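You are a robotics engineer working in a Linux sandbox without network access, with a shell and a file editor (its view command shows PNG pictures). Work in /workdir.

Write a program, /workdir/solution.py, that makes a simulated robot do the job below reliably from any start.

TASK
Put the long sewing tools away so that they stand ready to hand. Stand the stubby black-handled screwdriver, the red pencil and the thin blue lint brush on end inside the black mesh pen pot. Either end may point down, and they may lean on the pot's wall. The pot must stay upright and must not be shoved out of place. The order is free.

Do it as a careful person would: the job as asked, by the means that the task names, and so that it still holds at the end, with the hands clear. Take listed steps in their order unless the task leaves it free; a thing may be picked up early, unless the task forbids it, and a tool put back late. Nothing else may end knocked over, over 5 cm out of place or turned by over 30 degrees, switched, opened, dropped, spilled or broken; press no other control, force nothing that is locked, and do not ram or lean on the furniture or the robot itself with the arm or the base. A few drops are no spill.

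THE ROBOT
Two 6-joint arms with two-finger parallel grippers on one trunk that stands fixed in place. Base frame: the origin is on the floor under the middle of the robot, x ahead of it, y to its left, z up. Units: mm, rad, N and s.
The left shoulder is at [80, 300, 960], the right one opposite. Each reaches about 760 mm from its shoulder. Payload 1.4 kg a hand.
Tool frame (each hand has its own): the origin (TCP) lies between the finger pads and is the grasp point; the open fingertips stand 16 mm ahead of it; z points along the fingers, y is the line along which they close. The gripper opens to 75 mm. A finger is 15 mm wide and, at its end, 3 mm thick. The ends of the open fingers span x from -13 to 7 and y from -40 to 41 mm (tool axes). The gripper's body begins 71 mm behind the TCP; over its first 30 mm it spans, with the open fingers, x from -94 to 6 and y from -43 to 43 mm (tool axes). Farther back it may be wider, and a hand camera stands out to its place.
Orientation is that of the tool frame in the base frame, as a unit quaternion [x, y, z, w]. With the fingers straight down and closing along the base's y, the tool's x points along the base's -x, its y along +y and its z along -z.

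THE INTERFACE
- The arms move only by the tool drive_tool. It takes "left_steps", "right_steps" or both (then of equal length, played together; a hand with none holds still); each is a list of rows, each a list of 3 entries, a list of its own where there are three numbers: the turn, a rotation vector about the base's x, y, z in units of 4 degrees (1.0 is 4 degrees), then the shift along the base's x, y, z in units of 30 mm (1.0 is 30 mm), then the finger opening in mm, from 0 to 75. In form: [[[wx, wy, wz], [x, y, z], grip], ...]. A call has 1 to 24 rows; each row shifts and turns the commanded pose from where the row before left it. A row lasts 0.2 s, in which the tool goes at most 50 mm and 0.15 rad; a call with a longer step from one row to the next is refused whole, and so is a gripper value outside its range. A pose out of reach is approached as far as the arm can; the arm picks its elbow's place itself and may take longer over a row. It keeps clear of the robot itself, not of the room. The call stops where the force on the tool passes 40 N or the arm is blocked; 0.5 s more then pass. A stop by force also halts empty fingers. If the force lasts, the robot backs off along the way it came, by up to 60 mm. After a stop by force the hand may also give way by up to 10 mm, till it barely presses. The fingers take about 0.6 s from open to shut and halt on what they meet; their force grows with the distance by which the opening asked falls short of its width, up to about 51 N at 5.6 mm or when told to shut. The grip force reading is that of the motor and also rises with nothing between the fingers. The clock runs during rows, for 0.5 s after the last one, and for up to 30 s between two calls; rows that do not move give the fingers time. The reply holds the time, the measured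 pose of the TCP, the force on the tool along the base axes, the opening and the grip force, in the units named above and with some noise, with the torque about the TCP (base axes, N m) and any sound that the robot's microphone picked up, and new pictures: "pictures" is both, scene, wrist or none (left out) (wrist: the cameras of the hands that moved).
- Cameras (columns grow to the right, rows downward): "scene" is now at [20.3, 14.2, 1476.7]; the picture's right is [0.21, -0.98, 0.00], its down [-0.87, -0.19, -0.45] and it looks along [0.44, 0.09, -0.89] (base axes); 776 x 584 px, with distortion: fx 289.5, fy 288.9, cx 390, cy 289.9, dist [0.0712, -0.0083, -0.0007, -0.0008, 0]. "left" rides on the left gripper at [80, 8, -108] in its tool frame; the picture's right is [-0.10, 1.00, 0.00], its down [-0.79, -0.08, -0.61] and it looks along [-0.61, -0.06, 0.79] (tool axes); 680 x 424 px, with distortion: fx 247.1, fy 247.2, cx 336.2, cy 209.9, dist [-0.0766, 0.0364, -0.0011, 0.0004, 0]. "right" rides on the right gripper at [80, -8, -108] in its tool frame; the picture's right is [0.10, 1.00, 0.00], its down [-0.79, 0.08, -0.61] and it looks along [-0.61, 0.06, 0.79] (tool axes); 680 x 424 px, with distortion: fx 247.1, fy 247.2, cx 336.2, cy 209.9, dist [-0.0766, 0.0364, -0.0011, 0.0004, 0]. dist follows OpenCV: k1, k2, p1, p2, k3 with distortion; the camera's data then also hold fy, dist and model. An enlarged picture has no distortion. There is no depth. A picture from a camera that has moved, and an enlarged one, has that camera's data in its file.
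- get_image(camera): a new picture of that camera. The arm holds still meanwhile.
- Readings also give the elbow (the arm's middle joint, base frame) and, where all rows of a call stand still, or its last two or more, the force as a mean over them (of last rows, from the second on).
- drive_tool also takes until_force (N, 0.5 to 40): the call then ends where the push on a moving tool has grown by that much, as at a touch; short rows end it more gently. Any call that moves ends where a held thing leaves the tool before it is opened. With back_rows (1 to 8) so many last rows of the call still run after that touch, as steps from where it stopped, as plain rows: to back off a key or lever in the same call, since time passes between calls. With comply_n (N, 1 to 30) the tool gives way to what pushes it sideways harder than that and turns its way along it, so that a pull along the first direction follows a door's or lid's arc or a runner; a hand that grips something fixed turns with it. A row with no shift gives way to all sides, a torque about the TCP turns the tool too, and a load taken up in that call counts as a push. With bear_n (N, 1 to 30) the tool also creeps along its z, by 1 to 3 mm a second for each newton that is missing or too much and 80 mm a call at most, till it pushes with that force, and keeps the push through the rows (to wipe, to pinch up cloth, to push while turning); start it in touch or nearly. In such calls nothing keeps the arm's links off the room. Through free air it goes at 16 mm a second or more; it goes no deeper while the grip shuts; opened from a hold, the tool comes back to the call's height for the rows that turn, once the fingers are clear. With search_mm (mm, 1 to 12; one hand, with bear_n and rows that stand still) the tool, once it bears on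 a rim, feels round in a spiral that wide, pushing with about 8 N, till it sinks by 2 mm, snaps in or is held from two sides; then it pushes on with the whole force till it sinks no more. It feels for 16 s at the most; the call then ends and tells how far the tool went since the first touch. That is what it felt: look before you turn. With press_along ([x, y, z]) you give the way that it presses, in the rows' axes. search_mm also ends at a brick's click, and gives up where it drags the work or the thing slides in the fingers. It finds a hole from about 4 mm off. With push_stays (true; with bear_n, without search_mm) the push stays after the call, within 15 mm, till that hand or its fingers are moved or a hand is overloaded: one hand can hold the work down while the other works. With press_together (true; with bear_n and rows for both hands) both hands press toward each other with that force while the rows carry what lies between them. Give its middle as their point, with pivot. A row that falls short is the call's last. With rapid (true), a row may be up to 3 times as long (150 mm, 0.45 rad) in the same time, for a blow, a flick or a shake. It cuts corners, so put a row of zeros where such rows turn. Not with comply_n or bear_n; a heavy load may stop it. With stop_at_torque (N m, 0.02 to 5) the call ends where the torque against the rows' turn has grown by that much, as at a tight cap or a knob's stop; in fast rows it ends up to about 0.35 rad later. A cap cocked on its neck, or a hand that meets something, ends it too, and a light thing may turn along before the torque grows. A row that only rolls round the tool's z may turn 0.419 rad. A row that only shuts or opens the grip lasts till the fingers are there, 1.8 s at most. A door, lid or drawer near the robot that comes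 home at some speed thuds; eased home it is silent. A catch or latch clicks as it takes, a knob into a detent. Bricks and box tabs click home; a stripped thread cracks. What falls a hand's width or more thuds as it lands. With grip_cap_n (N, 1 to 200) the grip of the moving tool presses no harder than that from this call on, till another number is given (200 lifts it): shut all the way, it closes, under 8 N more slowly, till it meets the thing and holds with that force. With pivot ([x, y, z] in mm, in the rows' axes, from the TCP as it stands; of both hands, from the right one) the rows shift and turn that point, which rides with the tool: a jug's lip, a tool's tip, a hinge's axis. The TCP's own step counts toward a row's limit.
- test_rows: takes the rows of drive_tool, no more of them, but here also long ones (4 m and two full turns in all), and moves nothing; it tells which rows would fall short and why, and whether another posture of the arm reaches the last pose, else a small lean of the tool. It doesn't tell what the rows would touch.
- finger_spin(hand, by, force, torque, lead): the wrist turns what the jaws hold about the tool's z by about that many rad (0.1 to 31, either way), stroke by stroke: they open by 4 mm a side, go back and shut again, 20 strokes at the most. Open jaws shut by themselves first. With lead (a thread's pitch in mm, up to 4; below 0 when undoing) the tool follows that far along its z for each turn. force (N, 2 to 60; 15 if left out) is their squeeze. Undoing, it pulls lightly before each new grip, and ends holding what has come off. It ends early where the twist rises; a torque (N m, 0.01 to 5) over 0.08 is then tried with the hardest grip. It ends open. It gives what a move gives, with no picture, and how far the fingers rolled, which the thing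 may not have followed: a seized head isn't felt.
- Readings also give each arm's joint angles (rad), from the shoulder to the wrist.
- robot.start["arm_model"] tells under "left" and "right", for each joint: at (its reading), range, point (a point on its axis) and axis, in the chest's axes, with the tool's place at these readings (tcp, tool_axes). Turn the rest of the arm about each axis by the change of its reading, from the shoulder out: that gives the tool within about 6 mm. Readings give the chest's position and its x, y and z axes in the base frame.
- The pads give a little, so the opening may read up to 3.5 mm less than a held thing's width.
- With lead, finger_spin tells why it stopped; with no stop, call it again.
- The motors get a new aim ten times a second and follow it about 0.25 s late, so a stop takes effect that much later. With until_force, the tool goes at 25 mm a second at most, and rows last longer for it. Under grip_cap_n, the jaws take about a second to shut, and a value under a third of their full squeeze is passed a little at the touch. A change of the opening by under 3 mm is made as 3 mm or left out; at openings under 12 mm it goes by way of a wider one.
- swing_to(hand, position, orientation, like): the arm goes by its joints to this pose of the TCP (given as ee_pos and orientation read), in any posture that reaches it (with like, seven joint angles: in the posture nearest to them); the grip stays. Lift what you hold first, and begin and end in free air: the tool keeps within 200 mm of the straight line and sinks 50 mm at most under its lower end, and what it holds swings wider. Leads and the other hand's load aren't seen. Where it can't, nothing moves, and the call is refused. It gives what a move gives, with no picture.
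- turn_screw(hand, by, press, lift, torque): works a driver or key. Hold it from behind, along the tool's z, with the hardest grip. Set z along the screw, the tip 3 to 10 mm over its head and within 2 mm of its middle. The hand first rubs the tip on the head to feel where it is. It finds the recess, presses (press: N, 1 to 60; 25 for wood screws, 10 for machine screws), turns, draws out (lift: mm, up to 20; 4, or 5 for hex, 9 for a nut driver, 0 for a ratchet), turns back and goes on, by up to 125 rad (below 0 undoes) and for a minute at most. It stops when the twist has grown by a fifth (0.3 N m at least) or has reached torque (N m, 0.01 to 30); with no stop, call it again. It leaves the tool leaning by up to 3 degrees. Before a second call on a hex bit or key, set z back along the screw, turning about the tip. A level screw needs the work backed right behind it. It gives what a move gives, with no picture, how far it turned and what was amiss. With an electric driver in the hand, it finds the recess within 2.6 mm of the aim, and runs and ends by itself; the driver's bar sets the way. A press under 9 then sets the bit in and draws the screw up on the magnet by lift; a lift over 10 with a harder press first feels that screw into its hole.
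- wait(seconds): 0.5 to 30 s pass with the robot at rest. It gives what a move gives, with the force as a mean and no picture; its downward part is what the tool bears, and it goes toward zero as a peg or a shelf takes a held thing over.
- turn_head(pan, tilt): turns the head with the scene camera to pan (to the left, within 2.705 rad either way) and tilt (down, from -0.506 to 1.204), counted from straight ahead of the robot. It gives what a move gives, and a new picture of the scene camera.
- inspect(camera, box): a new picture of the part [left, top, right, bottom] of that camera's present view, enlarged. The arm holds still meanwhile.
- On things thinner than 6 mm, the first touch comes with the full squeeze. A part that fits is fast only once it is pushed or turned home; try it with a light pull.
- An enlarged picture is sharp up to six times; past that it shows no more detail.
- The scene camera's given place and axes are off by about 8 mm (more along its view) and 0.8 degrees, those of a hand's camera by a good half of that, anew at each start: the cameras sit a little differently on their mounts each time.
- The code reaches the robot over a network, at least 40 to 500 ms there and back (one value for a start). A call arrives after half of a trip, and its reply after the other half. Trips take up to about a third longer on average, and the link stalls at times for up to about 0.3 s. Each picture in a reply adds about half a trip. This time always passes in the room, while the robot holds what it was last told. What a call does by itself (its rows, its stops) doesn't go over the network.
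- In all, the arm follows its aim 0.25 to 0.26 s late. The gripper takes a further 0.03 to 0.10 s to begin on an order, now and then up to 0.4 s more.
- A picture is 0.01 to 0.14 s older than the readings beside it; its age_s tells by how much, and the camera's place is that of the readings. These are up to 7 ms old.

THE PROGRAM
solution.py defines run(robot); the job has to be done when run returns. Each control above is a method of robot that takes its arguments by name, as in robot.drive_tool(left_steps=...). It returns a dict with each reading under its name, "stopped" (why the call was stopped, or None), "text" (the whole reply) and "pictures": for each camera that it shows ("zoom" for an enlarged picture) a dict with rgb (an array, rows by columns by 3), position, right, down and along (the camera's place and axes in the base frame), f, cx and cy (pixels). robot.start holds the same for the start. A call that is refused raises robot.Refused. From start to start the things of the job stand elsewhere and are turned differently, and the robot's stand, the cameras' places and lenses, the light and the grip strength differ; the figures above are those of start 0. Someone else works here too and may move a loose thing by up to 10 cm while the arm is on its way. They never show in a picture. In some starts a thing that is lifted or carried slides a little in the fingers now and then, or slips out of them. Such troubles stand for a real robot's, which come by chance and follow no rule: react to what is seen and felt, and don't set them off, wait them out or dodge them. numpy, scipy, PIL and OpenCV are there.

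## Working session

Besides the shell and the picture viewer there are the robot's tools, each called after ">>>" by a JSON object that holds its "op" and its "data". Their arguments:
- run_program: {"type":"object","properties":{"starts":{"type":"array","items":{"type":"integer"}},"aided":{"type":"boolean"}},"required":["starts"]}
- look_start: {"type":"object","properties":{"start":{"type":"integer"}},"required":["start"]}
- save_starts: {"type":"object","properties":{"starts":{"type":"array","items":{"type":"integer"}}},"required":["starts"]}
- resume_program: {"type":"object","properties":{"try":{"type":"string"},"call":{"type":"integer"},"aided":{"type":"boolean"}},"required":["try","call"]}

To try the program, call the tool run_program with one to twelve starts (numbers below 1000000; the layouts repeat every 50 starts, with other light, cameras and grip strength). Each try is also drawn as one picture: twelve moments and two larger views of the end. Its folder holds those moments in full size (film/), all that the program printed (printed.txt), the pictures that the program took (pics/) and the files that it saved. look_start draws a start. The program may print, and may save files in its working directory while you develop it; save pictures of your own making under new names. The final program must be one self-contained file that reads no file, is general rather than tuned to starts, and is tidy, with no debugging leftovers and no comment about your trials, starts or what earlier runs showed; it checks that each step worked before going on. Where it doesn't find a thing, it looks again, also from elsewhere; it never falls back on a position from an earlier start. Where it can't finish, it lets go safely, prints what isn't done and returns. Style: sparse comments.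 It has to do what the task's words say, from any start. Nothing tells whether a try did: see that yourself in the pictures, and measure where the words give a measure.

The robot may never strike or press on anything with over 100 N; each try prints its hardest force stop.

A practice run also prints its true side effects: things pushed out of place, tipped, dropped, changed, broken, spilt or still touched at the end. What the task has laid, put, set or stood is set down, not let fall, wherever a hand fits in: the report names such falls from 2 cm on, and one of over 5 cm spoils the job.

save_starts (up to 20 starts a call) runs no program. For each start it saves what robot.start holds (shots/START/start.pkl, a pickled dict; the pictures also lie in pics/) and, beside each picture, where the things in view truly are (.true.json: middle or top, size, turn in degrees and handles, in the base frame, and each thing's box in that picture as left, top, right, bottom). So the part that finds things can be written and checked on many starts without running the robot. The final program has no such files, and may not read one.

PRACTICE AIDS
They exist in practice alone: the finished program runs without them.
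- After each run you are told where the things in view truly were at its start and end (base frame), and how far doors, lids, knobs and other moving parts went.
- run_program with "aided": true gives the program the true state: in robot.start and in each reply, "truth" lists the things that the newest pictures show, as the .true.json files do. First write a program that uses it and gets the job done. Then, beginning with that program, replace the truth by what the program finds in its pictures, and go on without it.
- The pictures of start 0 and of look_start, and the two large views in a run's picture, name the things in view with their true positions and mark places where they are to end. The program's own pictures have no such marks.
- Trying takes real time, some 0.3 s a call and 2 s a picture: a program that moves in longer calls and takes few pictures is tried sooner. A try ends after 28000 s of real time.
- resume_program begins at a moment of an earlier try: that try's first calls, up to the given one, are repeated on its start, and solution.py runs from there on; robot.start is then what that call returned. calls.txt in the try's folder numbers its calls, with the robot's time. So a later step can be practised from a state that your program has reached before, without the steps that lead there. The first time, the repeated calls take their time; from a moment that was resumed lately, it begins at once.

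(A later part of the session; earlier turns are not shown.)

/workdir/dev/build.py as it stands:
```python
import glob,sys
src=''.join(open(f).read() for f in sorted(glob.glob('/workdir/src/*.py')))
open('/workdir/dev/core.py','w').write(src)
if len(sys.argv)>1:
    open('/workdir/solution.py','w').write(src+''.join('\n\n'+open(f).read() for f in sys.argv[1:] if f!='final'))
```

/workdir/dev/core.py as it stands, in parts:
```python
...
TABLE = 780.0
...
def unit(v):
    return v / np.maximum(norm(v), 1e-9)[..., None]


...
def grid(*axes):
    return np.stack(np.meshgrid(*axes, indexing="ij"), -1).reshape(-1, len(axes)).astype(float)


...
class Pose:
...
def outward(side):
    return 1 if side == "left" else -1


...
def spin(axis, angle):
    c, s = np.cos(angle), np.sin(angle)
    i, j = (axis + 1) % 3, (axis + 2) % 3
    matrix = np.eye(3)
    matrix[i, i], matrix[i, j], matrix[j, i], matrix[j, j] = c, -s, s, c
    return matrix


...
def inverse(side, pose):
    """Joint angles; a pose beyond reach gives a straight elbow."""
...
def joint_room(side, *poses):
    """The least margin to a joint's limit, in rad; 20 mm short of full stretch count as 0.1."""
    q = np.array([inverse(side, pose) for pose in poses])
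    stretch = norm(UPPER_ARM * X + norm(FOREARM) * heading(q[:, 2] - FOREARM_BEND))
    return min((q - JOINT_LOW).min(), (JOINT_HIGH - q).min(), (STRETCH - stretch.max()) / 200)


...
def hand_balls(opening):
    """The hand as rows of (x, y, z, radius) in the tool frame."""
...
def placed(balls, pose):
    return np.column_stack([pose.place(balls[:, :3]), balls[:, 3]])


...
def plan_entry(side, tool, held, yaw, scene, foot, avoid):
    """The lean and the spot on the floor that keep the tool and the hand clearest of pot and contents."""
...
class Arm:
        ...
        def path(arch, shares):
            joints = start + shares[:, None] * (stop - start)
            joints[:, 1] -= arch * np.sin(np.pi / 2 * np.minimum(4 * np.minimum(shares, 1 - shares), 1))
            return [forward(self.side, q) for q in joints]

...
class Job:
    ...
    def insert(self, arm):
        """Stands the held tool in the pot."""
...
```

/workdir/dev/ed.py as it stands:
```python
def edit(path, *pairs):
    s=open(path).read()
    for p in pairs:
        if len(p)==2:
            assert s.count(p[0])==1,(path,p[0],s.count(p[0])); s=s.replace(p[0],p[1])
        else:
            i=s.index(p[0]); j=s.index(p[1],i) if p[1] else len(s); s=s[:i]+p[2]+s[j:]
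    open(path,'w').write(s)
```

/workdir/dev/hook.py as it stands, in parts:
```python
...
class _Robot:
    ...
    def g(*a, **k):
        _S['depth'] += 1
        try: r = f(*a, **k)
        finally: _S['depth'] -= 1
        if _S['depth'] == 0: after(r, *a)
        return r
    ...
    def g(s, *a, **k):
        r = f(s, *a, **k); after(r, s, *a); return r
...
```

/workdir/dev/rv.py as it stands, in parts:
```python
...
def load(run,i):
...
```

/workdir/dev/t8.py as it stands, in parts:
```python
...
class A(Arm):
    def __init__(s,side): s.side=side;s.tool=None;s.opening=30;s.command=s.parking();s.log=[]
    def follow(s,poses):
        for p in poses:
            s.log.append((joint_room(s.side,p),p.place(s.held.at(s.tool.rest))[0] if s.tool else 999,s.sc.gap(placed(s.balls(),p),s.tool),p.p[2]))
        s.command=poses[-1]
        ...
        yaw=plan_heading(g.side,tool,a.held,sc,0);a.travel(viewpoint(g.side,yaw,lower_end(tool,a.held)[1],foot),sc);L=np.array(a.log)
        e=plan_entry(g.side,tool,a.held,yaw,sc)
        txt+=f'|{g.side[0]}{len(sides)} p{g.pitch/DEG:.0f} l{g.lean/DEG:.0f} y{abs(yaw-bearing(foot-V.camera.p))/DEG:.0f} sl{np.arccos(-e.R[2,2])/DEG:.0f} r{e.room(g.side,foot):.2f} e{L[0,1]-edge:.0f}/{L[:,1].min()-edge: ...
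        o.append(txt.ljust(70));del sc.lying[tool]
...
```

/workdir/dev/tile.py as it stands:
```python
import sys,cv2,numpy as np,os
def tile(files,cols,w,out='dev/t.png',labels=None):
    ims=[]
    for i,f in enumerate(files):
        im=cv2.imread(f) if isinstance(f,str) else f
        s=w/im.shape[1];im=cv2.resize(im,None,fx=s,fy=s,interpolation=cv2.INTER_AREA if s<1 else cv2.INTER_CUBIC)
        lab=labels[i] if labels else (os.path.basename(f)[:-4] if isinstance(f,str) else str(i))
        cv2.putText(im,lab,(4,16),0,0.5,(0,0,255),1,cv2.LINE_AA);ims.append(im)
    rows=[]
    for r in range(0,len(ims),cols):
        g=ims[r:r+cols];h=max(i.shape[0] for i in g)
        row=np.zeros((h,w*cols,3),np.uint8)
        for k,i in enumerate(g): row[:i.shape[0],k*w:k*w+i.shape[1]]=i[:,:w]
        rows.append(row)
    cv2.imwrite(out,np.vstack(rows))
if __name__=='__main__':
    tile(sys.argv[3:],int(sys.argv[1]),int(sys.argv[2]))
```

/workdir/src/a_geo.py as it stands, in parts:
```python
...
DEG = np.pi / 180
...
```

```bash
cd /workdir && python3 - <<'E'
import sys; sys.path.insert(0,'dev')
from ed import edit
edit('dev/t8.py',("def follow(s,poses):","def follow(s,poses,grips=None):"),
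("e=plan_entry(g.side,tool,a.held,yaw,sc)","e=plan_entry(g.side,tool,a.held,yaw,sc,foot,[])"),
("sl{np.arccos(-e.R[2,2])/DEG:.0f}","sl{e.slant/DEG:.0f}+{e.swing/DEG:.0f}"))
E
python3 dev/build.py dev/hook.py && (python3 dev/t8.py $(seq 0 14) > /tmp/a.txt 2>&1 & python3 dev/t8.py $(seq 15 29) > /tmp/b.txt 2>&1; wait; cat /tmp/a.txt /tmp/b.txt | sed 's/  */ /g')
```

```text
0 Sr s-27 p-6 l0 r0.12 g95 e112 |r2 p28 l0 y56 sl60+7 r0.24 e120/104/104 Sr s20 p18 l-28 r0.11 g26 e99 |r2 p25 l0 y56 sl58+7 r0.17 e99/99/101 Sl s0 p6 l-36 r0.16 g49 e139 |l2 p25 l0 y64 sl65+0 r0.22 e139/102/102 10
1 Sr s-27 p-6 l0 r0.22 g82 e140 |r2 p28 l0 y60 sl56+7 r0.24 e139/86/104 Sr s5 p-12 l0 r0.15 g146 e151 |r2 p25 l0 y60 sl58+7 r0.23 e152/102/102 Sl s0 p12 l0 r0.08 g28 e179 |l2 p25 l0 y67 sl65+0 r0.71 e192/51/70 11
2 |r2 p28 l-7 y58 sl60+14 r0.04 e85/57/131 Sr s5 p6 l-20 r0.16 g159 e122 |r2 p25 l0 y58 sl65+7 r0.13 e122/122/128 Sl s0 p6 l28 r0.16 g72 e162 |l2 p25 l0 y62 sl65+7 r0.14 e160/83/112 10
3 Sl s-27 p6 l0 r0.21 g72 e56 |l2 p28 l0 y57 sl60+7 r0.22 e60/47/162 Sr s5 p-24 l0 r0.14 g75 e149 |r2 p25 l0 y63 sl58+7 r0.23 e148/127/175 |l2 p25 l0 y57 sl65+7 r0.30 e165/116/144 8
4 Sr s-27 p6 l0 r0.23 g46 e143 |r2 p28 l0 y62 sl60+0 r0.46 e151/125/168 |l2 p25 l0 y58 sl58+0 r0.29 e141/100/165 |l2 p25 l0 y58 sl65+0 r0.42 e76/76/150 5
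5 Sr s-27 p6 l0 r0.12 g52 e121 |r2 p28 l0 y60 sl56+0 r0.37 e150/60/83 Sr s5 p-36 l4 r0.07 g164 e132 |r2 p25 l0 y60 sl58+0 r0.34 e132/81/81 Sl s0 p-18 l0 r0.17 g162 e192 |l2 p25 l0 y75 sl65+0 r0.61 e191/55/70 10
6 Sr s-27 p0 l0 r0.19 g36 e109 |r2 p28 l0 y59 sl60+0 r0.55 e114/86/86 Sr s5 p12 l-20 r0.06 g24 e172 |r2 p25 l0 y59 sl58+0 r0.44 e172/75/83 Sl s0 p-24 l0 r0.23 g108 e211 |l2 p25 l0 y61 sl65+0 r0.60 e211/61/69 12
7 Sr s-27 p0 l0 r0.19 g55 e118 |r2 p28 l0 y60 sl60+0 r0.61 e151/63/74 Sr s5 p-36 l0 r0.13 g136 e152 |r2 p25 l0 y60 sl58+0 r0.50 e151/71/71 |l2 p25 l0 y67 sl65+0 r0.56 e136/67/70 10
8 |r2 p22 l0 y59 sl62+7 r0.24 e76/63/149 Sr s5 p-18 l0 r0.12 g138 e122 |r2 p25 l0 y59 sl58+14 r0.25 e122/122/146 Sl s0 p-24 l0 r0.17 g100 e142 |l2 p25 l0 y53 sl65+14 r0.09 e142/95/95 9
9 Sr s-27 p6 l0 r0.32 g99 e79 |r2 p28 l0 y57 sl56+0 r0.51 e112/77/100 Sr s5 p-12 l-8 r0.12 g28 e112 |r2 p25 l0 y57 sl58+0 r0.47 e112/97/97 |l2 p25 l0 y63 sl65+0 r0.38 e280/105/105 8
10 |r2 p28 l0 y58 sl56+0 r0.20 e73/73/117 Sr s5 p-18 l0 r0.16 g270 e172 |r2 p25 l0 y58 sl58+0 r0.17 e172/115/115 Sl s0 p-12 l0 r0.13 g44 e186 |l2 p25 l0 y62 sl65+0 r0.66 e192/60/79 8
11 Sr s-27 p-30 l0 r0.21 g25 e110 |r2 p28 l0 y59 sl56+7 r0.21 e109/93/155 |r2 p25 l0 y59 sl58+7 r0.19 e113/95/151 |l2 p25 l7 y61 sl65+14 r0.09 e105/78/78 4
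12 Sr s-27 p6 l0 r0.19 g46 e84 |r2 p28 l0 y59 sl60+0 r0.10 e97/97/129 Sr s5 p6 l20 r0.13 g97 e122 |r2 p25 l0 y59 sl58+7 r0.18 e121/87/109 Sl s0 p-12 l0 r0.14 g169 e139 |l2 p25 l0 y61 sl65+0 r0.18 e142/94/94 10
13 Sr s-27 p6 l0 r0.25 g75 e98 |r2 p28 l0 y62 sl56+0 r0.54 e118/118/158 |r2 p10 l0 y62 sl66+0 r0.61 e212/155/155 |l2 p25 l0 y58 sl65+0 r0.27 e234/158/163 5
14 Sr s-27 p-6 l0 r0.17 g119 e97 |r2 p28 l0 y66 sl60+0 r0.59 e98/50/50 Sr s5 p-36 l0 r0.19 g26 e162 |r2 p25 l0 y66 sl58+0 r0.48 e162/36/47 Sl s0 p-18 l0 r0.15 g113 e122 |l2 p25 l0 y69 sl65+0 r0.32 e122/61/61 11
15 |r2 p28 l0 y58 sl60+0 r0.59 e160/66/70 Sr s5 p-36 l-4 r0.13 g28 e172 |r2 p25 l0 y58 sl58+0 r0.48 e173/41/67 Sl s0 p6 l24 r0.16 g80 e212 |l2 p25 l0 y70 sl65+0 r0.59 e211/52/66 9
16 |r2 p28 l0 y63 sl56+0 r0.13 e161/161/207 Sr s5 p6 l0 r0.08 g129 e202 |r2 p25 l0 y63 sl58+7 r0.27 e202/189/189 Sl s0 p0 l0 r0.45 g27 e91 |l2 p25 l0 y57 sl65+0 r0.47 e102/95/169 8
17 Sr s-27 p-36 l0 r0.24 g63 e99 |r2 p28 l0 y56 sl60+7 r0.21 e98/65/108 Sr s5 p-18 l0 r0.22 g68 e99 |r2 p25 l0 y63 sl58+14 r0.19 e98/58/99 Sl s0 p-30 l0 r0.19 g129 e159 |l2 p25 l0 y57 sl65+0 r0.28 e160/60/111 10
18 Sr s-27 p6 l0 r0.51 g123 e67 |r2 p28 l0 y62 sl56+7 r0.27 e84/83/113 Sl s5 p12 l8 r0.09 g27 e179 |l2 p25 l0 y58 sl58+0 r0.55 e200/68/68 Sl s0 p-6 l8 r0.06 g29 e239 |l2 p25 l0 y66 sl65+0 r0.52 e238/55/56 12
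19 Sr s-27 p0 l0 r0.26 g19 e147 |r2 p28 l0 y58 sl60+0 r0.33 e148/138/138 |r2 p25 l0 y58 sl58+0 r0.23 e234/135/135 Sl s0 p-18 l0 r0.16 g102 e191 |l2 p25 l0 y62 sl65+0 r0.41 e190/104/120 7
20 |r2 p22 l7 y61 sl58+0 r0.12 e110/106/106 Sr s5 p6 l16 r0.09 g96 e152 |r2 p25 l0 y61 sl58+7 r0.24 e151/96/105 Sl s0 p-6 l4 r0.06 g25 e192 |l2 p25 l0 y66 sl65+0 r0.70 e192/54/73 8
21 Sr s-27 p-24 l0 r0.84 g32 e97 |r2 p28 l0 y62 sl60+0 r0.62 e98/98/129 Sr s5 p0 l0 r0.15 g124 e185 |r2 p25 l0 y62 sl58+0 r0.51 e201/126/126 |l2 p25 l0 y58 sl65+0 r0.58 e162/105/112 9
22 |r2 p22 l-7 y62 sl62+0 r0.49 e58/58/121 Sr s5 p12 l-16 r0.11 g26 e112 |r2 p25 l0 y62 sl58+0 r0.35 e113/113/119 |l2 p25 l0 y58 sl65+0 r0.42 e123/84/104 8
23 |r2 p22 l7 y62 sl62+0 r0.30 e129/129/188 |r2 p25 l0 y62 sl58+0 r0.17 e209/45/186 |l2 p25 l0 y51 sl65+7 r0.19 e225/133/133 2
24 |r2 p22 l0 y60 sl62+0 r0.14 e76/76/199 Sr s5 p0 l0 r0.15 g192 e202 |r2 p25 l0 y60 sl58+7 r0.19 e202/181/181 |r2 p25 l0 y60 sl65+0 r0.14 e117/90/170 5
25 |r2 p22 l-7 y62 sl62+0 r0.16 e126/116/196 Sr s5 p6 l0 r0.14 g131 e156 |r2 p25 l0 y62 sl58+7 r0.21 e158/149/194 |l2 p25 l0 y58 sl65+0 r0.44 e157/130/172 6
26 Sr s-27 p6 l36 r0.13 g49 e94 |r2 p28 l0 y64 sl56+0 r0.30 e95/67/67 Sr s5 p-30 l0 r0.22 g155 e99 |r2 p25 l0 y64 sl58+0 r0.27 e98/50/65 Sl s0 p6 l-20 r0.16 g58 e119 |l2 p25 l0 y78 sl65+0 r0.36 e118/45/69 11
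27 Sr s-27 p-30 l0 r0.19 g44 e170 |r2 p28 l0 y61 sl60+0 r0.26 e169/87/117 Sr s5 p6 l28 r0.09 g70 e122 |r2 p25 l0 y61 sl58+0 r0.16 e121/89/114 Sl s-25 p6 l-16 r0.09 g27 e122 |l2 p25 l0 y59 sl65+0 r0.26 e122/99/99 10
28 Sr s-27 p6 l0 r0.29 g90 e137 |r2 p28 l0 y60 sl56+0 r0.65 e137/40/47 Sr s5 p6 l0 r0.11 g251 e202 |r2 p25 l0 y60 sl58+0 r0.60 e200/44/44 |l2 p25 l0 y67 sl65+0 r0.64 e142/58/66 8
29 Sr s-27 p-12 l0 r0.20 g40 e71 |l2 p28 l0 y59 sl60+7 r0.23 e83/61/170 |r2 p25 l0 y61 sl58+7 r0.17 e210/143/167 Sl s0 p0 l0 r0.18 g206 e132 |l2 p25 l0 y59 sl65+7 r0.31 e133/133/153 7
```

>>> {"op": "run_program", "data": {"starts": [0,8], "aided": true}}

```text
start 0: the program ran to its end; ended at 703 s after 483 calls; force stops 0; side effects: none; picture: runs/013_start0/film.png
truly, at the start (base frame, mm): stubby screwdriver middle [485.0, -168.0, 796.0], turned 155.0 degrees; pen pot middle [579.0, 34.0, 829.0], turned -174.0 degrees; pencil middle [679.0, 232.0, 784.0], turned -98.0 degrees; lint brush middle [643.0, -74.0, 784.0], turned -87.0 degrees; marking chalk middle [771.0, 289.0, 783.0], turned -20.0 degrees; marking chalk middle [774.0, 361.0, 783.0], turned -70.0 degrees; calico swatch middle [774.0, -133.0, 780.0], its own corners [[707.0, -81.0, 781.0], [711.0, -180.0, 780.0], [840.0, -182.0, 780.0], [835.0, -84.0, 781.0]], 100% lying open; cotton swatch middle [783.0, 147.0, 780.0], its own corners [[729.0, 212.0, 780.0], [711.0, 115.0, 782.0], [836.0, 84.0, 780.0], [854.0, 181.0, 780.0]], 100% lying open
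truly, at the end (base frame, mm): stubby screwdriver middle [601.0, 44.0, 832.0], turned 82.0 degrees; pen pot middle [591.0, 32.0, 829.0], turned 170.0 degrees; pencil middle [572.0, 35.0, 857.0], turned 140.0 degrees; lint brush middle [588.0, 35.0, 836.0], turned -131.0 degrees
truly, parts that move: front machine bobbin cover slides from 0 (shut) to 32 (open) mm: 0 at the start, 0 to 0 on the way, 0 at the end; tweezers leg turns from 0 (shut) to 3 (open) degrees: -0 at the start, -0 to -0 on the way, -0 at the end; front machine presser foot slides from 0 (shut) to 9 (open) mm: -0 at the start, -0 to -0 on the way, -0 at the end; front machine reverse lever slides from 0 (shut) to 13 (open) mm: -0 at the start, -0 to -0 on the way, -0 at the end; front machine stitch length dial turns from 0 (shut) to 120 (open) degrees: 40 at the start, 40 to 40 on the way, 40 at the end
Trying again: the pot does not stay in its place
Trying again: the pot does not stay in its place
All three tools stand in the pot.

start 8: the program ran to its end; ended at 423 s after 284 calls; force stops 0; side effects: none; picture: runs/013_start8/film.png
truly, at the start (base frame, mm): stubby screwdriver middle [486.0, -179.0, 796.0], turned -68.0 degrees; pen pot middle [634.0, -71.0, 829.0], turned 51.0 degrees; pencil middle [551.0, 113.0, 784.0], turned 2.0 degrees; lint brush middle [578.0, -303.0, 784.0], turned -174.0 degrees; marking chalk middle [774.0, 261.0, 783.0], turned -70.0 degrees; calico swatch middle [774.0, -233.0, 780.0], its own corners [[707.0, -181.0, 781.0], [711.0, -280.0, 780.0], [840.0, -282.0, 780.0], [835.0, -184.0, 781.0]], 100% lying open; marking chalk middle [771.0, 189.0, 783.0], turned -20.0 degrees; denim swatch middle [773.0, -94.0, 781.0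], its own corners [[721.0, -28.0, 781.0], [700.0, -124.0, 781.0], [824.0, -157.0, 781.0], [845.0, -61.0, 781.0]], 100% lying open
truly, at the end (base frame, mm): stubby screwdriver middle [655.0, -71.0, 831.0], turned -146.0 degrees; pen pot middle [646.0, -70.0, 829.0], turned 52.0 degrees; pencil middle [629.0, -63.0, 855.0], turned -52.0 degrees; lint brush middle [641.0, -63.0, 836.0], turned -135.0 degrees
truly, parts that move: front machine bobbin cover slides from 0 (shut) to 32 (open) mm: 0 at the start, 0 to 0 on the way, 0 at the end; front machine threader grip turns from 0 (shut) to 10 (open) degrees: -0 at the start, -0 to -0 on the way, -0 at the end; front machine presser foot slides from 0 (shut) to 9 (open) mm: -0 at the start, -0 to -0 on the way, -0 at the end; tweezers leg turns from 0 (shut) to 3 (open) degrees: -0 at the start, -0 to -0 on the way, -0 at the end; front machine needle bar slides from 0 (shut) to 32 (open) mm: 0 at the start, 0 to 0 on the way, 0 at the end; front machine needle clamp screw turns from 0 (shut) to 180 (open) degrees: 0 at the start, 0 to 0 on the way, 0 at the end; front machine presser foot lever turns from 0 (shut) to 62 (open) degrees: -0 at the start, -0 to -0 on the way, -0 at the end; front machine needle threader slides from 0 (shut) to 34 (open) mm: -0 at the start, -0 to -0 on the way, -0 at the end
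All three tools stand in the pot.
```

```bash
cd /workdir && cut -c1-230 runs/013_start0/trace.txt | head -120
```

```text
[5] find_lying v1 screwdriver [618.5 -80.9 796.9] yaw 81 tilt 89 score 3.2 q 0.25 0.52  true [485.0, -168.0, 796.0] yaw 155.0 tilt 0
[5] find_lying v1 lint brush [640.5 -65.1 783.6] yaw -87 tilt 89 score 61.4 q 0.87 0.84  true [643.0, -74.0, 784.0] yaw -87.0 tilt 0
[5] find_lying v1 pencil [680.7 240.8 783.6] yaw -98 tilt 88 score 96.0 q 0.89 1.00  true [679.0, 232.0, 784.0] yaw -98.0 tilt 0
[5] find_lying v2 screwdriver [ 478.6 -157.1  794.5] yaw 154 tilt 86 score 38.2 q 0.81 1.00  true [485.0, -168.0, 796.0] yaw 155.0 tilt 0
[5] find_lying v2 lint brush [640.4 -64.9 783.6] yaw -87 tilt 88 score 68.5 q 0.83 1.00  true [643.0, -74.0, 784.0] yaw -87.0 tilt 0
[5] SHIFT screwdriver right s-27 w1 p-6 l0 ([520.0, -280.0], 105, np.float64(0.14), 98)
[7] mount v3 [ 2.1 -0.4 -2.5] 0.51
[7] find_lying v3 screwdriver [ 489.6 -158.2  798.4] yaw 153 tilt 86 score 31.4 q 0.65 1.00  true [485.0, -168.0, 796.0] yaw 155.0 tilt 0
[17] lower True at [ 513.8 -169.2  782.2] off [0.2 1.2] to 755.00 tips 781.68 F 6.60
[18] fit_lying v4 screwdriver [ 489.2 -161.4  795.8] yaw 154 tilt 86 score 17.5 q 0.43 1.00 moved [-0.4 -3.2 -0.3] [-0.3 -0.4  1.2] 
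[19] grip 0.00 -> 35.40
[20] picked [28.9 -0.  -1. ] -2 plan [28.7  0.  -3.2] offset [10.8 -1.6] w 35.40
[34] lower True at [ 535.5 -322.9  782.5] off [2.  0.4] to 755.00 tips 782.01 F 6.80
[35] grip 54.46 -> 54.10
[39] find_lying v5 lint brush [651.2 -67.7 783.6] yaw -88 tilt 90 score 63.0 q 0.89 0.84  true [643.0, -74.0, 784.0] yaw -87.0 tilt 0
[39] find_lying v5 pencil [691.7 239.6 783.6] yaw -98 tilt 88 score 96.8 q 0.89 1.00  true [679.0, 232.0, 784.0] yaw -98.0 tilt 0
[39] find_lying v6 screwdriver [ 518.  -289.   792.6] yaw 127 tilt 83 score 27.8 q 0.66 1.00  true [515.0, -298.0, 796.0] yaw 126.0 tilt 22
[39] find_lying v6 lint brush [651.1 -66.9 783.6] yaw -86 tilt 87 score 68.9 q 0.83 1.00  true [643.0, -74.0, 784.0] yaw -87.0 tilt 0
[39] POT GRASP screwdriver right s31 w-1 p28 l0 room 0.15 gap 158.87
[42] mount v7 [ 3.6 -0.5 -3.6] 0.34
[42] find_lying v7 screwdriver [ 512.5 -291.4  793.9] yaw 126 tilt 80 score 46.2 q 0.83 1.00  true [515.0, -298.0, 796.0] yaw 126.0 tilt 22
[45] reach err [-1.2  0.4 -2.6]
[54] lower True at [ 495.2 -267.4  782. ] off [ 0.5 -0.8] to 755.00 tips 782.00 F 7.40
[55] fit_lying v8 screwdriver [ 509.2 -297.1  793.6] yaw 126 tilt 81 score 41.7 q 0.77 1.00 moved [-3.3 -5.7  0.1] [ 0.2  0.1 -0.1] 
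[56] grip 0.00 -> 5.60
[57] picked [29.5  0.  20.8] -160 plan [31.1  0.  16. ] offset [ 4.8 -4.1] w 5.60
[59] find_pot v9 [586.   38.8 780. ] 0.58
[60] find_pot v10 [586.1  60.3 795.2] 0.17
[60] entry yaw 68 slant 56 + 14 lean 14 spot [2. 2. 4.] end [73.6  0.  36.9] room 0.07
[63] reach err [ 0.1 -0.2 -2.6]
[64] find_pot v11 [585.9  38.7 780. ] 0.53
[64] carried v11 score 19.18 offset [-0.2 19.6] slide 14.81 pivot -0.72 tip moved [ 0.1 20.3 14.8] true [597.0, 55.0, 935.0] yaw -94.0 tilt 96 mine [588.   60.2 955.2]
[64] entry yaw 68 slant 59 + 7 lean 10 spot [ 6. 12.  4.] end [59.4  0.  32.5] room 0.11
[64] line_up bias [ 0.4  2.1 15.2] w 5.60
[70] lower True at [602.   58.1 909.8] off [9.7 5.3] to 815.19 tips 965.35 F 3.40
[73] find_pot v12 [587.   41.4 780. ] 0.58
[74] find_pot v13 [587.8  58.7 798.3] 0.21
[74] entry yaw 68 slant 59 + 14 lean 10 spot [ 0. 14.  4.] end [59.4  0.  32.5] room 0.14
[78] find_pot v14 [586.9  41.3 780. ] 0.53
[78] carried v14 score 23.03 offset [ 0.8 16.4] slide 12.53 pivot 0.03 tip moved [ 0.4 15.6 12.5] true [597.0, 64.0, 925.0] yaw -102.0 tilt 99 mine [586.2  68.4 955.7]
[78] entry yaw 68 slant 59 + 7 lean 10 spot [ 0. 14.  4.] end [47.7  0.  28.1] room 0.15
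[78] line_up bias [ 0.1  1.  18.3] w 5.60
[82] reach err [3.8 4.5 8.5]
[84] lower True at [592.4  60.9 921.4] off [5.4 4.6] to 818.28 tips 964.25 F 6.30
[87] find_pot v15 [586.6  38.8 780. ] 0.58
[88] find_pot v16 [586.   55.3 797.9] 0.21
[88] entry yaw 68 slant 59 + 7 lean 10 spot [ 4. 12.  4.] end [47.7  0.  28.1] room 0.12
[91] reach err [ 6.5  7.  11.2]
[92] find_pot v17 [591.4  43.2 780. ] 0.53
[94] find_pot v18 [587.   39.5 780. ] 0.59
[95] find_pot v19 [585.7  55.6 795.9] 0.21
[95] entry yaw 68 slant 59 + 7 lean 10 spot [ 4. 12.  4.] end [47.7  0.  28.1] room 0.12
[98] reach err [ 7.   9.8 13.2]
[99] find_pot v20 [594.5  47.  780. ] 0.43
[101] find_pot v21 [587.1  40.1 780. ] 0.58
[102] find_pot v22 [587.2  58.  793.6] 0.19
[102] entry yaw 60 slant 59 + 7 lean 10 spot [ 8. 10.  4.] end [47.7  0.  28.1] room 0.17
[105] reach err [ 9.4  7.  15.2]
[106] find_pot v23 [601.3  49.5 780. ] 0.33
[108] find_pot v24 [586.2  39.3 780. ] 0.59
[109] find_pot v25 [587.1  57.6 792.3] 0.19
[109] entry yaw 60 slant 59 + 7 lean 10 spot [ 8. 10.  4.] end [47.7  0.  28.1] room 0.17
[112] reach err [ 6.4  6.1 16.3]
[113] find_pot v26 [596.2  48.2 780. ] 0.37
[113] SETBACK the pot does not stay in its place
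[126] lower True at [ 527.6 -174.5  778.9] off [ 3.1 -1.4] to 755.00 tips 778.86 F 4.40
[127] grip 32.00 -> 31.50
[132] find_lying v27 screwdriver [741.4 461.  789.7] yaw 38 tilt 77 score 1.4 q 0.24 1.00  true [553.0, -206.0, 796.0] yaw 121.0 tilt 22
[132] find_lying v27 lint brush [648.1 -67.6 783.6] yaw -87 tilt 88 score 63.2 q 0.89 0.84  true [643.0, -74.0, 784.0] yaw -87.0 tilt 0
[132] find_lying v27 pencil [688.4 236.7 783.6] yaw -97 tilt 88 score 96.4 q 0.89 1.00  true [679.0, 232.0, 784.0] yaw -98.0 tilt 0
[132] find_lying v28 screwdriver [ 554.3 -199.8  791.8] yaw 122 tilt 81 score 25.7 q 0.59 1.00  true [553.0, -206.0, 796.0] yaw 121.0 tilt 22
[132] find_lying v28 lint brush [648.1 -67.3 783.6] yaw -87 tilt 89 score 68.9 q 0.83 1.00  true [643.0, -74.0, 784.0] yaw -87.0 tilt 0
[132] POT GRASP screwdriver right s31 w-1 p28 l0 room 0.22 gap 53.99
[135] mount v29 [ 3.2 -0.4 -3. ] 0.45
[135] find_lying v29 screwdriver [ 548.2 -197.1  791.9] yaw 121 tilt 80 score 47.5 q 0.85 1.00  true [553.0, -206.0, 796.0] yaw 121.0 tilt 22
[138] reach err [-2.9 -1.  -3.7]
[150] lower True at [ 533.7 -172.1  779.6] off [ 1.1 -1.2] to 755.00 tips 779.49 F 5.40
[151] fit_lying v30 screwdriver [ 545.2 -202.6  790.9] yaw 121 tilt 80 score 41.0 q 0.76 1.00 moved [-3.  -5.5  0.1] [ 0.1  0.  -0.1] 
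[152] grip 0.00 -> 5.80
[153] picked [29.7  0.  21.3] -160 plan [31.1  0.  16. ] offset [ 1.2 -0.4] w 5.80
[155] find_pot v31 [585.6  39.7 780. ] 0.58
[156] find_pot v32 [589.4  56.8 796.4] 0.18
[156] entry yaw 68 slant 56 + 14 lean 14 spot [2. 2. 4.] end [73.9  0.  37.2] room 0.07
[159] find_pot v33 [585.4  39.8 780. ] 0.57
[159] carried v33 score 25.71 offset [ 0.5 16.2] slide 21.21 pivot -0.99 tip moved [ 0.8 17.  21.2] true [602.0, 53.0, 939.0] yaw -95.0 tilt 98 mine [589.   59.  965.1]
[159] entry yaw 68 slant 59 + 7 lean 10 spot [ 6. 12.  4.] end [53.6  0.  30.9] room 0.11
[159] line_up bias [ 3.5  0.8 16.4] w 5.80
[163] reach err [6.8 4.5 5. ]
[165] lower True at [606.2  58.8 915.4] off [11.3  6.2] to 816.37 tips 964.86 F 3.60
[168] find_pot v34 [586.5  40.9 780. ] 0.58
[169] find_pot v35 [588.1  56.2 796.8] 0.22
[169] entry yaw 68 slant 59 + 7 lean 10 spot [ 0. 14.  4.] end [53.6  0.  30.9] room 0.11
[172] reach err [2.7 4.  7.3]
[173] find_pot v36 [589.1  44.6 780. ] 0.51
[175] find_pot v37 [586.5  41.  780. ] 0.59
[176] find_pot v38 [588.3  56.5 796.2] 0.22
[176] entry yaw 68 slant 59 + 7 lean 10 spot [ 0. 14.  4.] end [53.6  0.  30.9] room 0.11
[179] reach err [3.3 4.  6.6]
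[180] find_pot v39 [587.9  43.2 780. ] 0.54
[180] carried v39 score 22.00 offset [ 1.3 10.9] slide 2.03 pivot -0.81 tip moved [ 1.6 11.7  2. ] true [600.0, 66.0, 925.0] yaw -94.0 tilt 95 mine [592.4  73.7 951.6]
[180] entry yaw 68 slant 58 + 7 lean 10 spot [ 0. 14.  4.] end [51.5  0.  30.9] room 0.12
[180] line_up bias [-0.8  2.4 16.2] w 5.80
[184] reach err [ 2.  -0.4  5.9]
[186] lower True at [592.6  62.8 917.1] off [5.5 3.2] to 816.18 tips 964.52 F 5.20
[189] find_pot v40 [584.3  39.5 780. ] 0.59
[190] find_pot v41 [586.7  54.8 796. ] 0.23
[190] entry yaw 68 slant 58 + 7 lean 10 spot [ 4. 12.  4.] end [51.5  0.  30.9] room 0.10
[193] reach err [5.5 5.5 8.9]
[194] find_pot v42 [590.7  46.  780. ] 0.46
[196] find_pot v43 [584.2  39.8 780. ] 0.58
[197] find_pot v44 [586.5  57.9 795.4] 0.20
[197] entry yaw 60 slant 58 + 7 lean 10 spot [ 8. 10.  4.] end [51.5  0.  30.9] room 0.14
[200] reach err [ 8.2  4.6 10. ]
[201] find_pot v45 [599.2  48.4 780. ] 0.33
[203] find_pot v46 [584.   39.8 780. ] 0.59
[204] find_pot v47 [587.6  55.  795. ] 0.22
[204] entry yaw 60 slant 58 + 7 lean 10 spot [ 8. 10.  4.] end [51.5  0.  30.9] room 0.15
[207] reach err [ 6.6  6.7 10.3]
[208] find_pot v48 [590.2  45.  780. ] 0.54
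[210] find_pot v49 [584.2  40.6 780. ] 0.59
```

View /workdir/runs/013_start0/film.png

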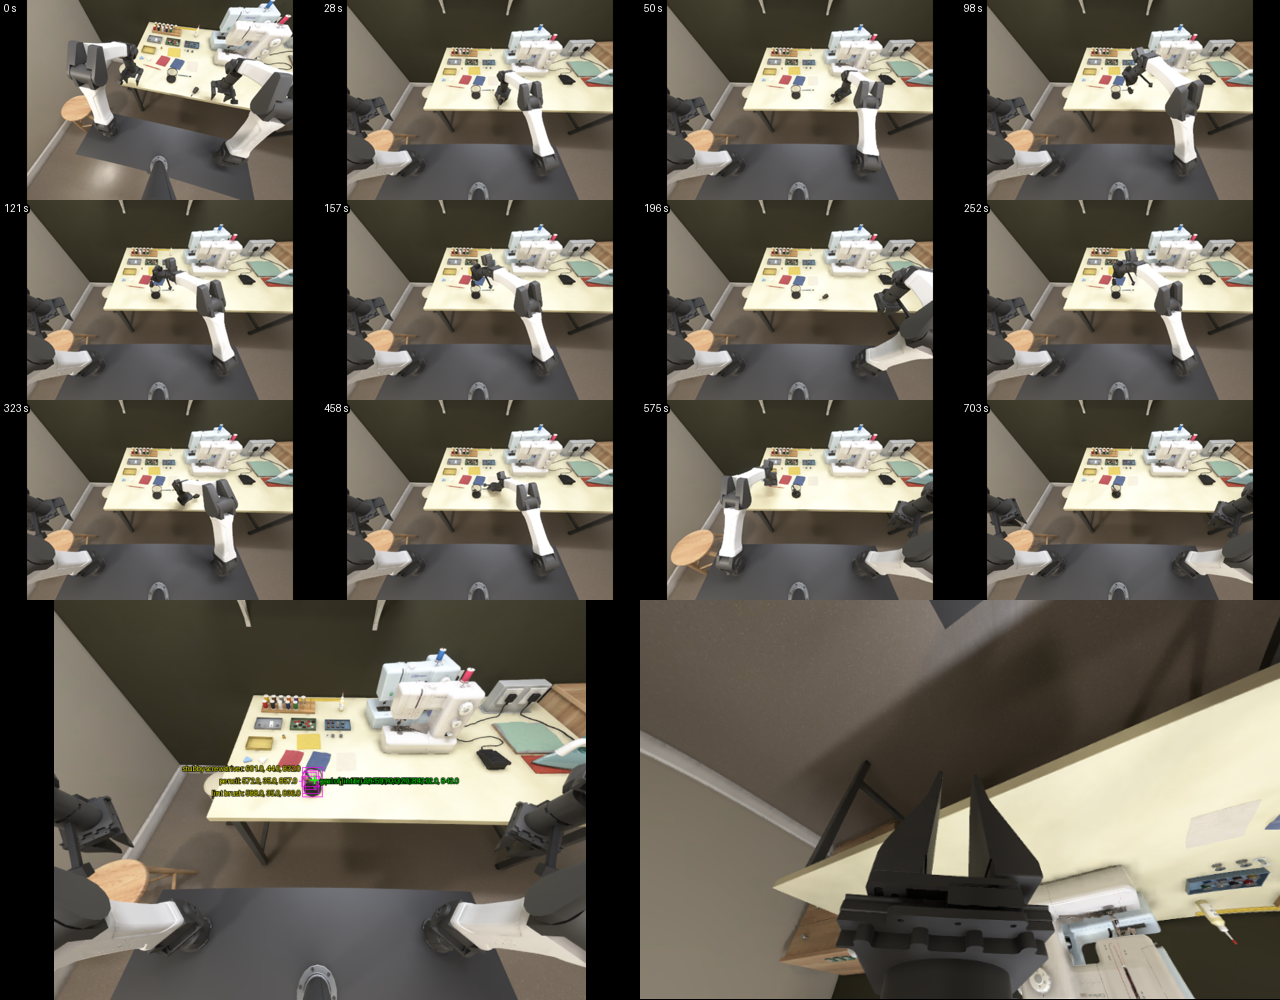

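```bash
cd /workdir && python3 dev/tile.py 3 520 runs/013_start0/v0{8,9}.jpg runs/013_start0/v1{0,1,3,4}.jpg; cut -c1-230 runs/013_start8/trace.txt | grep -v "find_lying v.* \(lint\|pencil\)" | head -50
```

```text
[5] find_pot v1 [635.1 -77.4 780. ] 0.33
[5] find_lying v1 screwdriver [527.6 374.5 794. ] yaw 105 tilt 85 score 5.5 q 0.23 1.00  true [486.0, -179.0, 796.0] yaw -68.0 tilt 0
[5] find_lying v2 screwdriver [ 486.9 -191.5  789.7] yaw -65 tilt 77 score 28.7 q 0.64 1.00  true [486.0, -179.0, 796.0] yaw -68.0 tilt 0
[5] POT GRASP screwdriver right s31 w-1 p28 l-7 room 0.13 gap 19.25
[7] mount v3 [-0.7 -1.6  5.1] 0.48
[7] find_lying v3 screwdriver [ 482.4 -184.9  804.2] yaw -73 tilt 83 score 39.3 q 0.74 1.00  true [486.0, -179.0, 796.0] yaw -68.0 tilt 0
[21] lower True at [ 491.2 -213.7  781.1] off [-0.5  0.6] to 756.95 tips 778.66 F 5.20
[22] fit_lying v4 screwdriver [ 486.1 -182.2  798.7] yaw -69 tilt 83 score 35.1 q 0.68 1.00 moved [ 3.6  2.7 -0.1] [0.1 0.4 3.2] 
[24] grip 0.00 -> 5.50
[25] picked [32.6  0.  14.4] -145 plan [31.1  0.  16. ] offset [-0.9  8.7] w 5.50
[28] find_pot v5 [633.7 -69.4 780. ] 0.56
[29] find_pot v6 [642.7 -62.7 782.3] 0.24
[29] entry yaw 45 slant 53 + 14 lean 2 spot [2. 2. 4.] end [71.2  0.  41.2] room 0.15
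[32] find_pot v7 [633.6 -69.3 780. ] 0.50
[32] carried v7 score 13.40 offset [3.5 7.5] slide 2.76 pivot 3.88 tip moved [-0.2  3.8  1.8] true [644.0, -70.0, 932.0] yaw -158.0 tilt 95 mine [632.1 -68.7 943.9]
[32] entry yaw 45 slant 57 + 7 lean 2 spot [4. 4. 4.] end [71.6  0.  35.7] room 0.19
[32] line_up bias [ 5.6 -0.8  2.3] w 5.50
[36] reach err [-1.6 -0.8 -5.3]
[50] lower False at [641.8 -65.2 800.8] off [-1.4  1. ] to 802.33 tips 866.61 F 0.40
[56] lower True at [654.9 -61.9 797.4] off [11.8  4.2] to 788.33 tips 863.90 F 4.00
[57] grip 14.50 -> 14.40
[63] find_pot v10 [643.4 -66.9 780. ] 0.51
[63] find_lying v8 screwdriver [530.5 383.8 794.4] yaw 99 tilt 86 score 5.6 q 0.23 1.00  true [652.0, -69.0, 831.0] yaw -148.0 tilt 97
[63] find_lying v9 screwdriver [ 555.9 -296.8  797. ] yaw -171 tilt 89 score 7.6 q 0.28 1.00  true [652.0, -69.0, 831.0] yaw -148.0 tilt 97
[63] SHIFT lint brush right s5 w1 p-18 l0 ([500.0, -320.0], -75, np.float64(0.12), 143)
[65] mount v11 [-1.2 -1.5  5.8] 0.53
[67] reach err [2.6 0.2 0.3]
[76] lower True at [ 576.5 -302.9  781. ] off [ 0.9 -0.3] to 755.00 tips 780.98 F 5.20
[77] fit_lying v12 lint brush [ 576.9 -302.1  784.6] yaw -175 tilt 89 score 8.5 q 0.29 1.00 moved [-3.6  0.1  0. ] [-0.   0.5  0.4] 
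[78] grip 0.00 -> 5.90
[79] picked [ 5.6  0.  12.5] -20 plan [ 0.1  0.  14.1] offset [ 2.  10.3] w 5.90
[81] reach err [-2.5 -0.3  0.6]
[89] lower True at [ 500.2 -344.9  780.5] off [0.2 0.1] to 755.00 tips 780.44 F 3.60
[90] grip 32.00 -> 31.80
[96] find_pot v15 [644.9 -66.1 780. ] 0.51
[96] find_lying v13 screwdriver [527.6 383.7 795. ] yaw 107 tilt 87 score 5.3 q 0.23 1.00  true [652.0, -69.0, 831.0] yaw -148.0 tilt 97
[96] find_lying v14 screwdriver [ 490.3 -348.2  795.9] yaw -84 tilt 89 score 5.7 q 0.24 1.00  true [652.0, -69.0, 831.0] yaw -148.0 tilt 97
[96] POT GRASP lint brush right s-45 w1 p25 l0 room 0.26 gap 78.48
[99] mount v16 [-0.5 -1.4  5.3] 0.34
[102] reach err [-1.3 -0.8 -4.9]
[112] lower True at [ 500.9 -293.4  783.3] off [ 0.6 -0.5] to 755.00 tips 783.11 F 4.70
[113] fit_lying v17 lint brush [ 499.3 -337.9  786.7] yaw -89 tilt 90 score 59.1 q 0.75 0.97 moved [-1.7 -0.1  0. ] [ 1.   0.  -0.3] 
[114] grip 0.00 -> 6.30
[115] picked [37.8  0.  31.7] 26 plan [38.3  0.  31.8] offset [ 0.3 11.4] w 6.30
[117] find_pot v18 [644.6 -65.2 780. ] 0.51
[118] find_pot v19 [653.  -64.8 781.9] 0.41
[118] entry yaw 52 slant 57 + 21 lean 7 spot [-16.  -8.   4.] end [90.8  0.  57.6] room 0.22
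[121] find_pot v20 [644.6 -65.  780. ] 0.50
[121] carried v20 score 38.80 offset [10.9  2.8] slide -0.57 pivot 3.32 tip moved [ 7.4 -1.8 -0.7] true [637.0, -74.0, 947.0] yaw 51.0 tilt 101 mine [637.  -71.6 953.7]
[121] entry yaw 52 slant 60 + 14 lean 7 spot [-16.  -8.   4.] end [92.7  0.  52.1] room 0.32
```

View /workdir/dev/t.png

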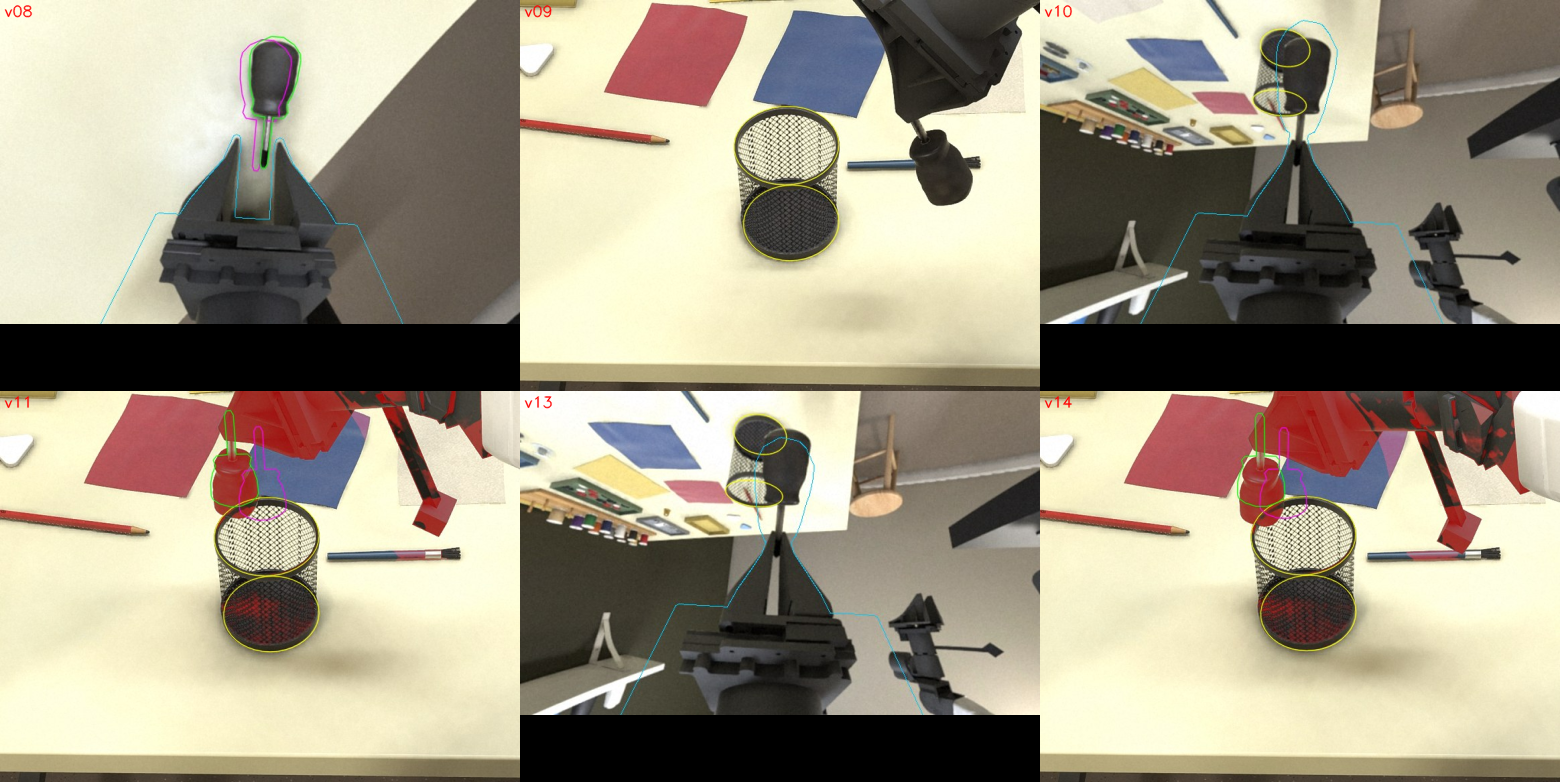

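```bash
cd /workdir && cat > dev/t17.py <<'E'
from core import *
import json
np.set_printoptions(precision=2,suppress=True)
def lookout(side,foot,c):
    c=np.array(c,float)*[1,outward(side),1]
    sight=unit(foot+110*Z-c);x=outward(side)*unit(np.cross(Z,sight))
    R=np.column_stack([x,np.cross(sight,x),sight])@spin(1,15*DEG)
    return Pose(c-R@np.array([80,0,-108.]),R)
P=[];L=[]
for i in range(30):
    T={t['name']:t for t in json.load(open(f'shots/{i}/pics/000_scene.true.json'))['things']}
    P.append(T['pen pot']['centre'][:2]);L+=[T[n]['centre'][:2] for n in('pencil','lint brush','stubby screwdriver')]
P=np.array(P);L=np.array(L);print(P.min(0),P.max(0),L.min(0),L.max(0))
eye=np.array([30,0,1480.])
for c in [(430,440,1140),(430,480,1100),(400,480,1140),(460,480,1100),(400,450,1080),(430,520,1100),(380,500,1100),(460,440,1180),(430,480,1040),(430,480,1160)]:
    r=[];ang=[];occ=[];el=[]
    for f in grid([400,480,560,640,720],[-200,-100,0,100,200],[TABLE]):
        p=lookout('left',f,c);r.append(joint_room('left',p));s=unit(f+100*Z-np.array(c));ang.append(np.arccos(s@unit(f+100*Z-eye))/DEG);el.append(-np.arcsin(s[2])/DEG)
        b=placed(hand_balls(75),p);k=(eye[2]-TABLE)/(eye[2]-b[:,2]);occ.append((b[:,1]*k-b[:,3]*k).min())
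    p=lookout('left',np.array([560,0,TABLE]),c)
    print(c,'room',np.round(np.percentile(r,[0,20,50]),2),'ang',np.round([min(ang),max(ang)]),'el',np.round([min(el),np.median(el),max(el)]),'occ y',round(min(occ)),'tcp',p.p.round(),inverse('left',p))
E
python3 dev/t17.py
```

```text
[394. -90.] [639. 152.] [ 377. -338.] [679. 369.]
(430, 440, 1140) room [-1.   -0.82 -0.52] ang [44. 69.] el [20. 30. 47.] occ y 452 tcp [ 414.  321. 1080.] [ 0.48 -0.08  1.89  1.14 -1.08  3.06]
(430, 480, 1100) room [-1.04 -0.79 -0.54] ang [50. 76.] el [17. 24. 38.] occ y 475 tcp [ 413.  356. 1051.] [ 0.62  0.12  1.85  1.34 -1.18 -2.85]
(400, 480, 1140) room [-1.06 -0.81 -0.59] ang [46. 69.] el [19. 27. 43.] occ y 516 tcp [ 389.  358. 1085.] [ 0.66 -0.02  1.83  1.42 -1.13 -2.91]
(460, 480, 1100) room [-1.08 -0.78 -0.55] ang [51. 78.] el [17. 24. 38.] occ y 481 tcp [ 435.  357. 1051.] [ 0.58  0.24  1.71  1.42 -1.17 -2.78]
(400, 450, 1080) room [-1.03 -0.73 -0.37] ang [47. 73.] el [15. 23. 39.] occ y 405 tcp [ 392.  324. 1034.] [ 0.55 -0.14  2.19  0.91 -1.2   3.04]
(430, 520, 1100) room [-0.98 -0.76 -0.61] ang [51. 78.] el [16. 22. 34.] occ y 539 tcp [ 410.  395. 1054.] [ 0.73  0.31  1.66  1.68 -1.16 -2.51]
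(380, 500, 1100) room [-1.06 -0.79 -0.51] ang [48. 73.] el [16. 22. 36.] occ y 500 tcp [ 373.  374. 1054.] [ 0.76  0.04  1.95  1.48 -1.19 -2.68]
(460, 440, 1180) room [-1.06 -0.82 -0.6 ] ang [44. 68.] el [23. 34. 51.] occ y 509 tcp [ 435.  327. 1112.] [ 0.46  0.06  1.58  1.38 -1.02 -3.12]
(430, 480, 1040) room [-1.04 -0.71 -0.4 ] ang [52. 83.] el [12. 18. 30.] occ y 418 tcp [ 414.  352. 1004.] [ 0.62  0.21  2.    1.2  -1.28 -2.77]
(430, 480, 1160) room [-1.07 -0.83 -0.65] ang [47. 70.] el [21. 29. 45.] occ y 548 tcp [ 411.  361. 1100.] [ 0.61  0.09  1.64  1.52 -1.09 -2.89]
```

```bash
cd /workdir && cat > dev/t17.py <<'E'
from core import *
np.set_printoptions(precision=2,suppress=True)
def lookout(side,foot,c,roll,off=15):
    c=np.array(c,float)*[1,outward(side),1]
    sight=unit(foot+110*Z-c);x=outward(side)*unit(np.cross(Z,sight))
    R=np.column_stack([x,np.cross(sight,x),sight])@spin(2,roll*DEG*outward(side))@spin(1,off*DEG)
    return Pose(c-R@np.array([80,0,-108.]),R)
eye=np.array([30,0,1480.]);out=[]
for c in itertools.product((330,380,430,480,530),(400,450,500,550),(1040,1090,1140,1190)):
  for roll in range(0,360,30):
    r=[];ang=[];occ=[];el=[]
    for f in grid([380,520,680],[-150,0,200],[TABLE]):
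        p=lookout('left',f,c,roll);r.append(joint_room('left',p));s=unit(f+100*Z-np.array(c));ang.append(np.arccos(s@unit(f+100*Z-eye))/DEG);el.append(-np.arcsin(s[2])/DEG)
        b=placed(hand_balls(75),p);k=(eye[2]-TABLE)/(eye[2]-b[:,2]);occ.append((b[:,1]*k-b[:,3]*k).min())
    p=lookout('left',np.array([520,0,TABLE]),c,roll)
    if min(r)>0.05 and min(occ)>400: out.append((-min(ang),f'{c} roll {roll} room {min(r):.2f} ang {min(ang):.0f} el {min(el):.0f} {np.median(el):.0f} {max(el):.0f} occ {min(occ):.0f} tcp {p.p.round()} {inverse("left",p)}'))
print(len(out))
for o in sorted(out)[:25]: print(o[1])
E
python3 dev/t17.py
```

```text
0
```

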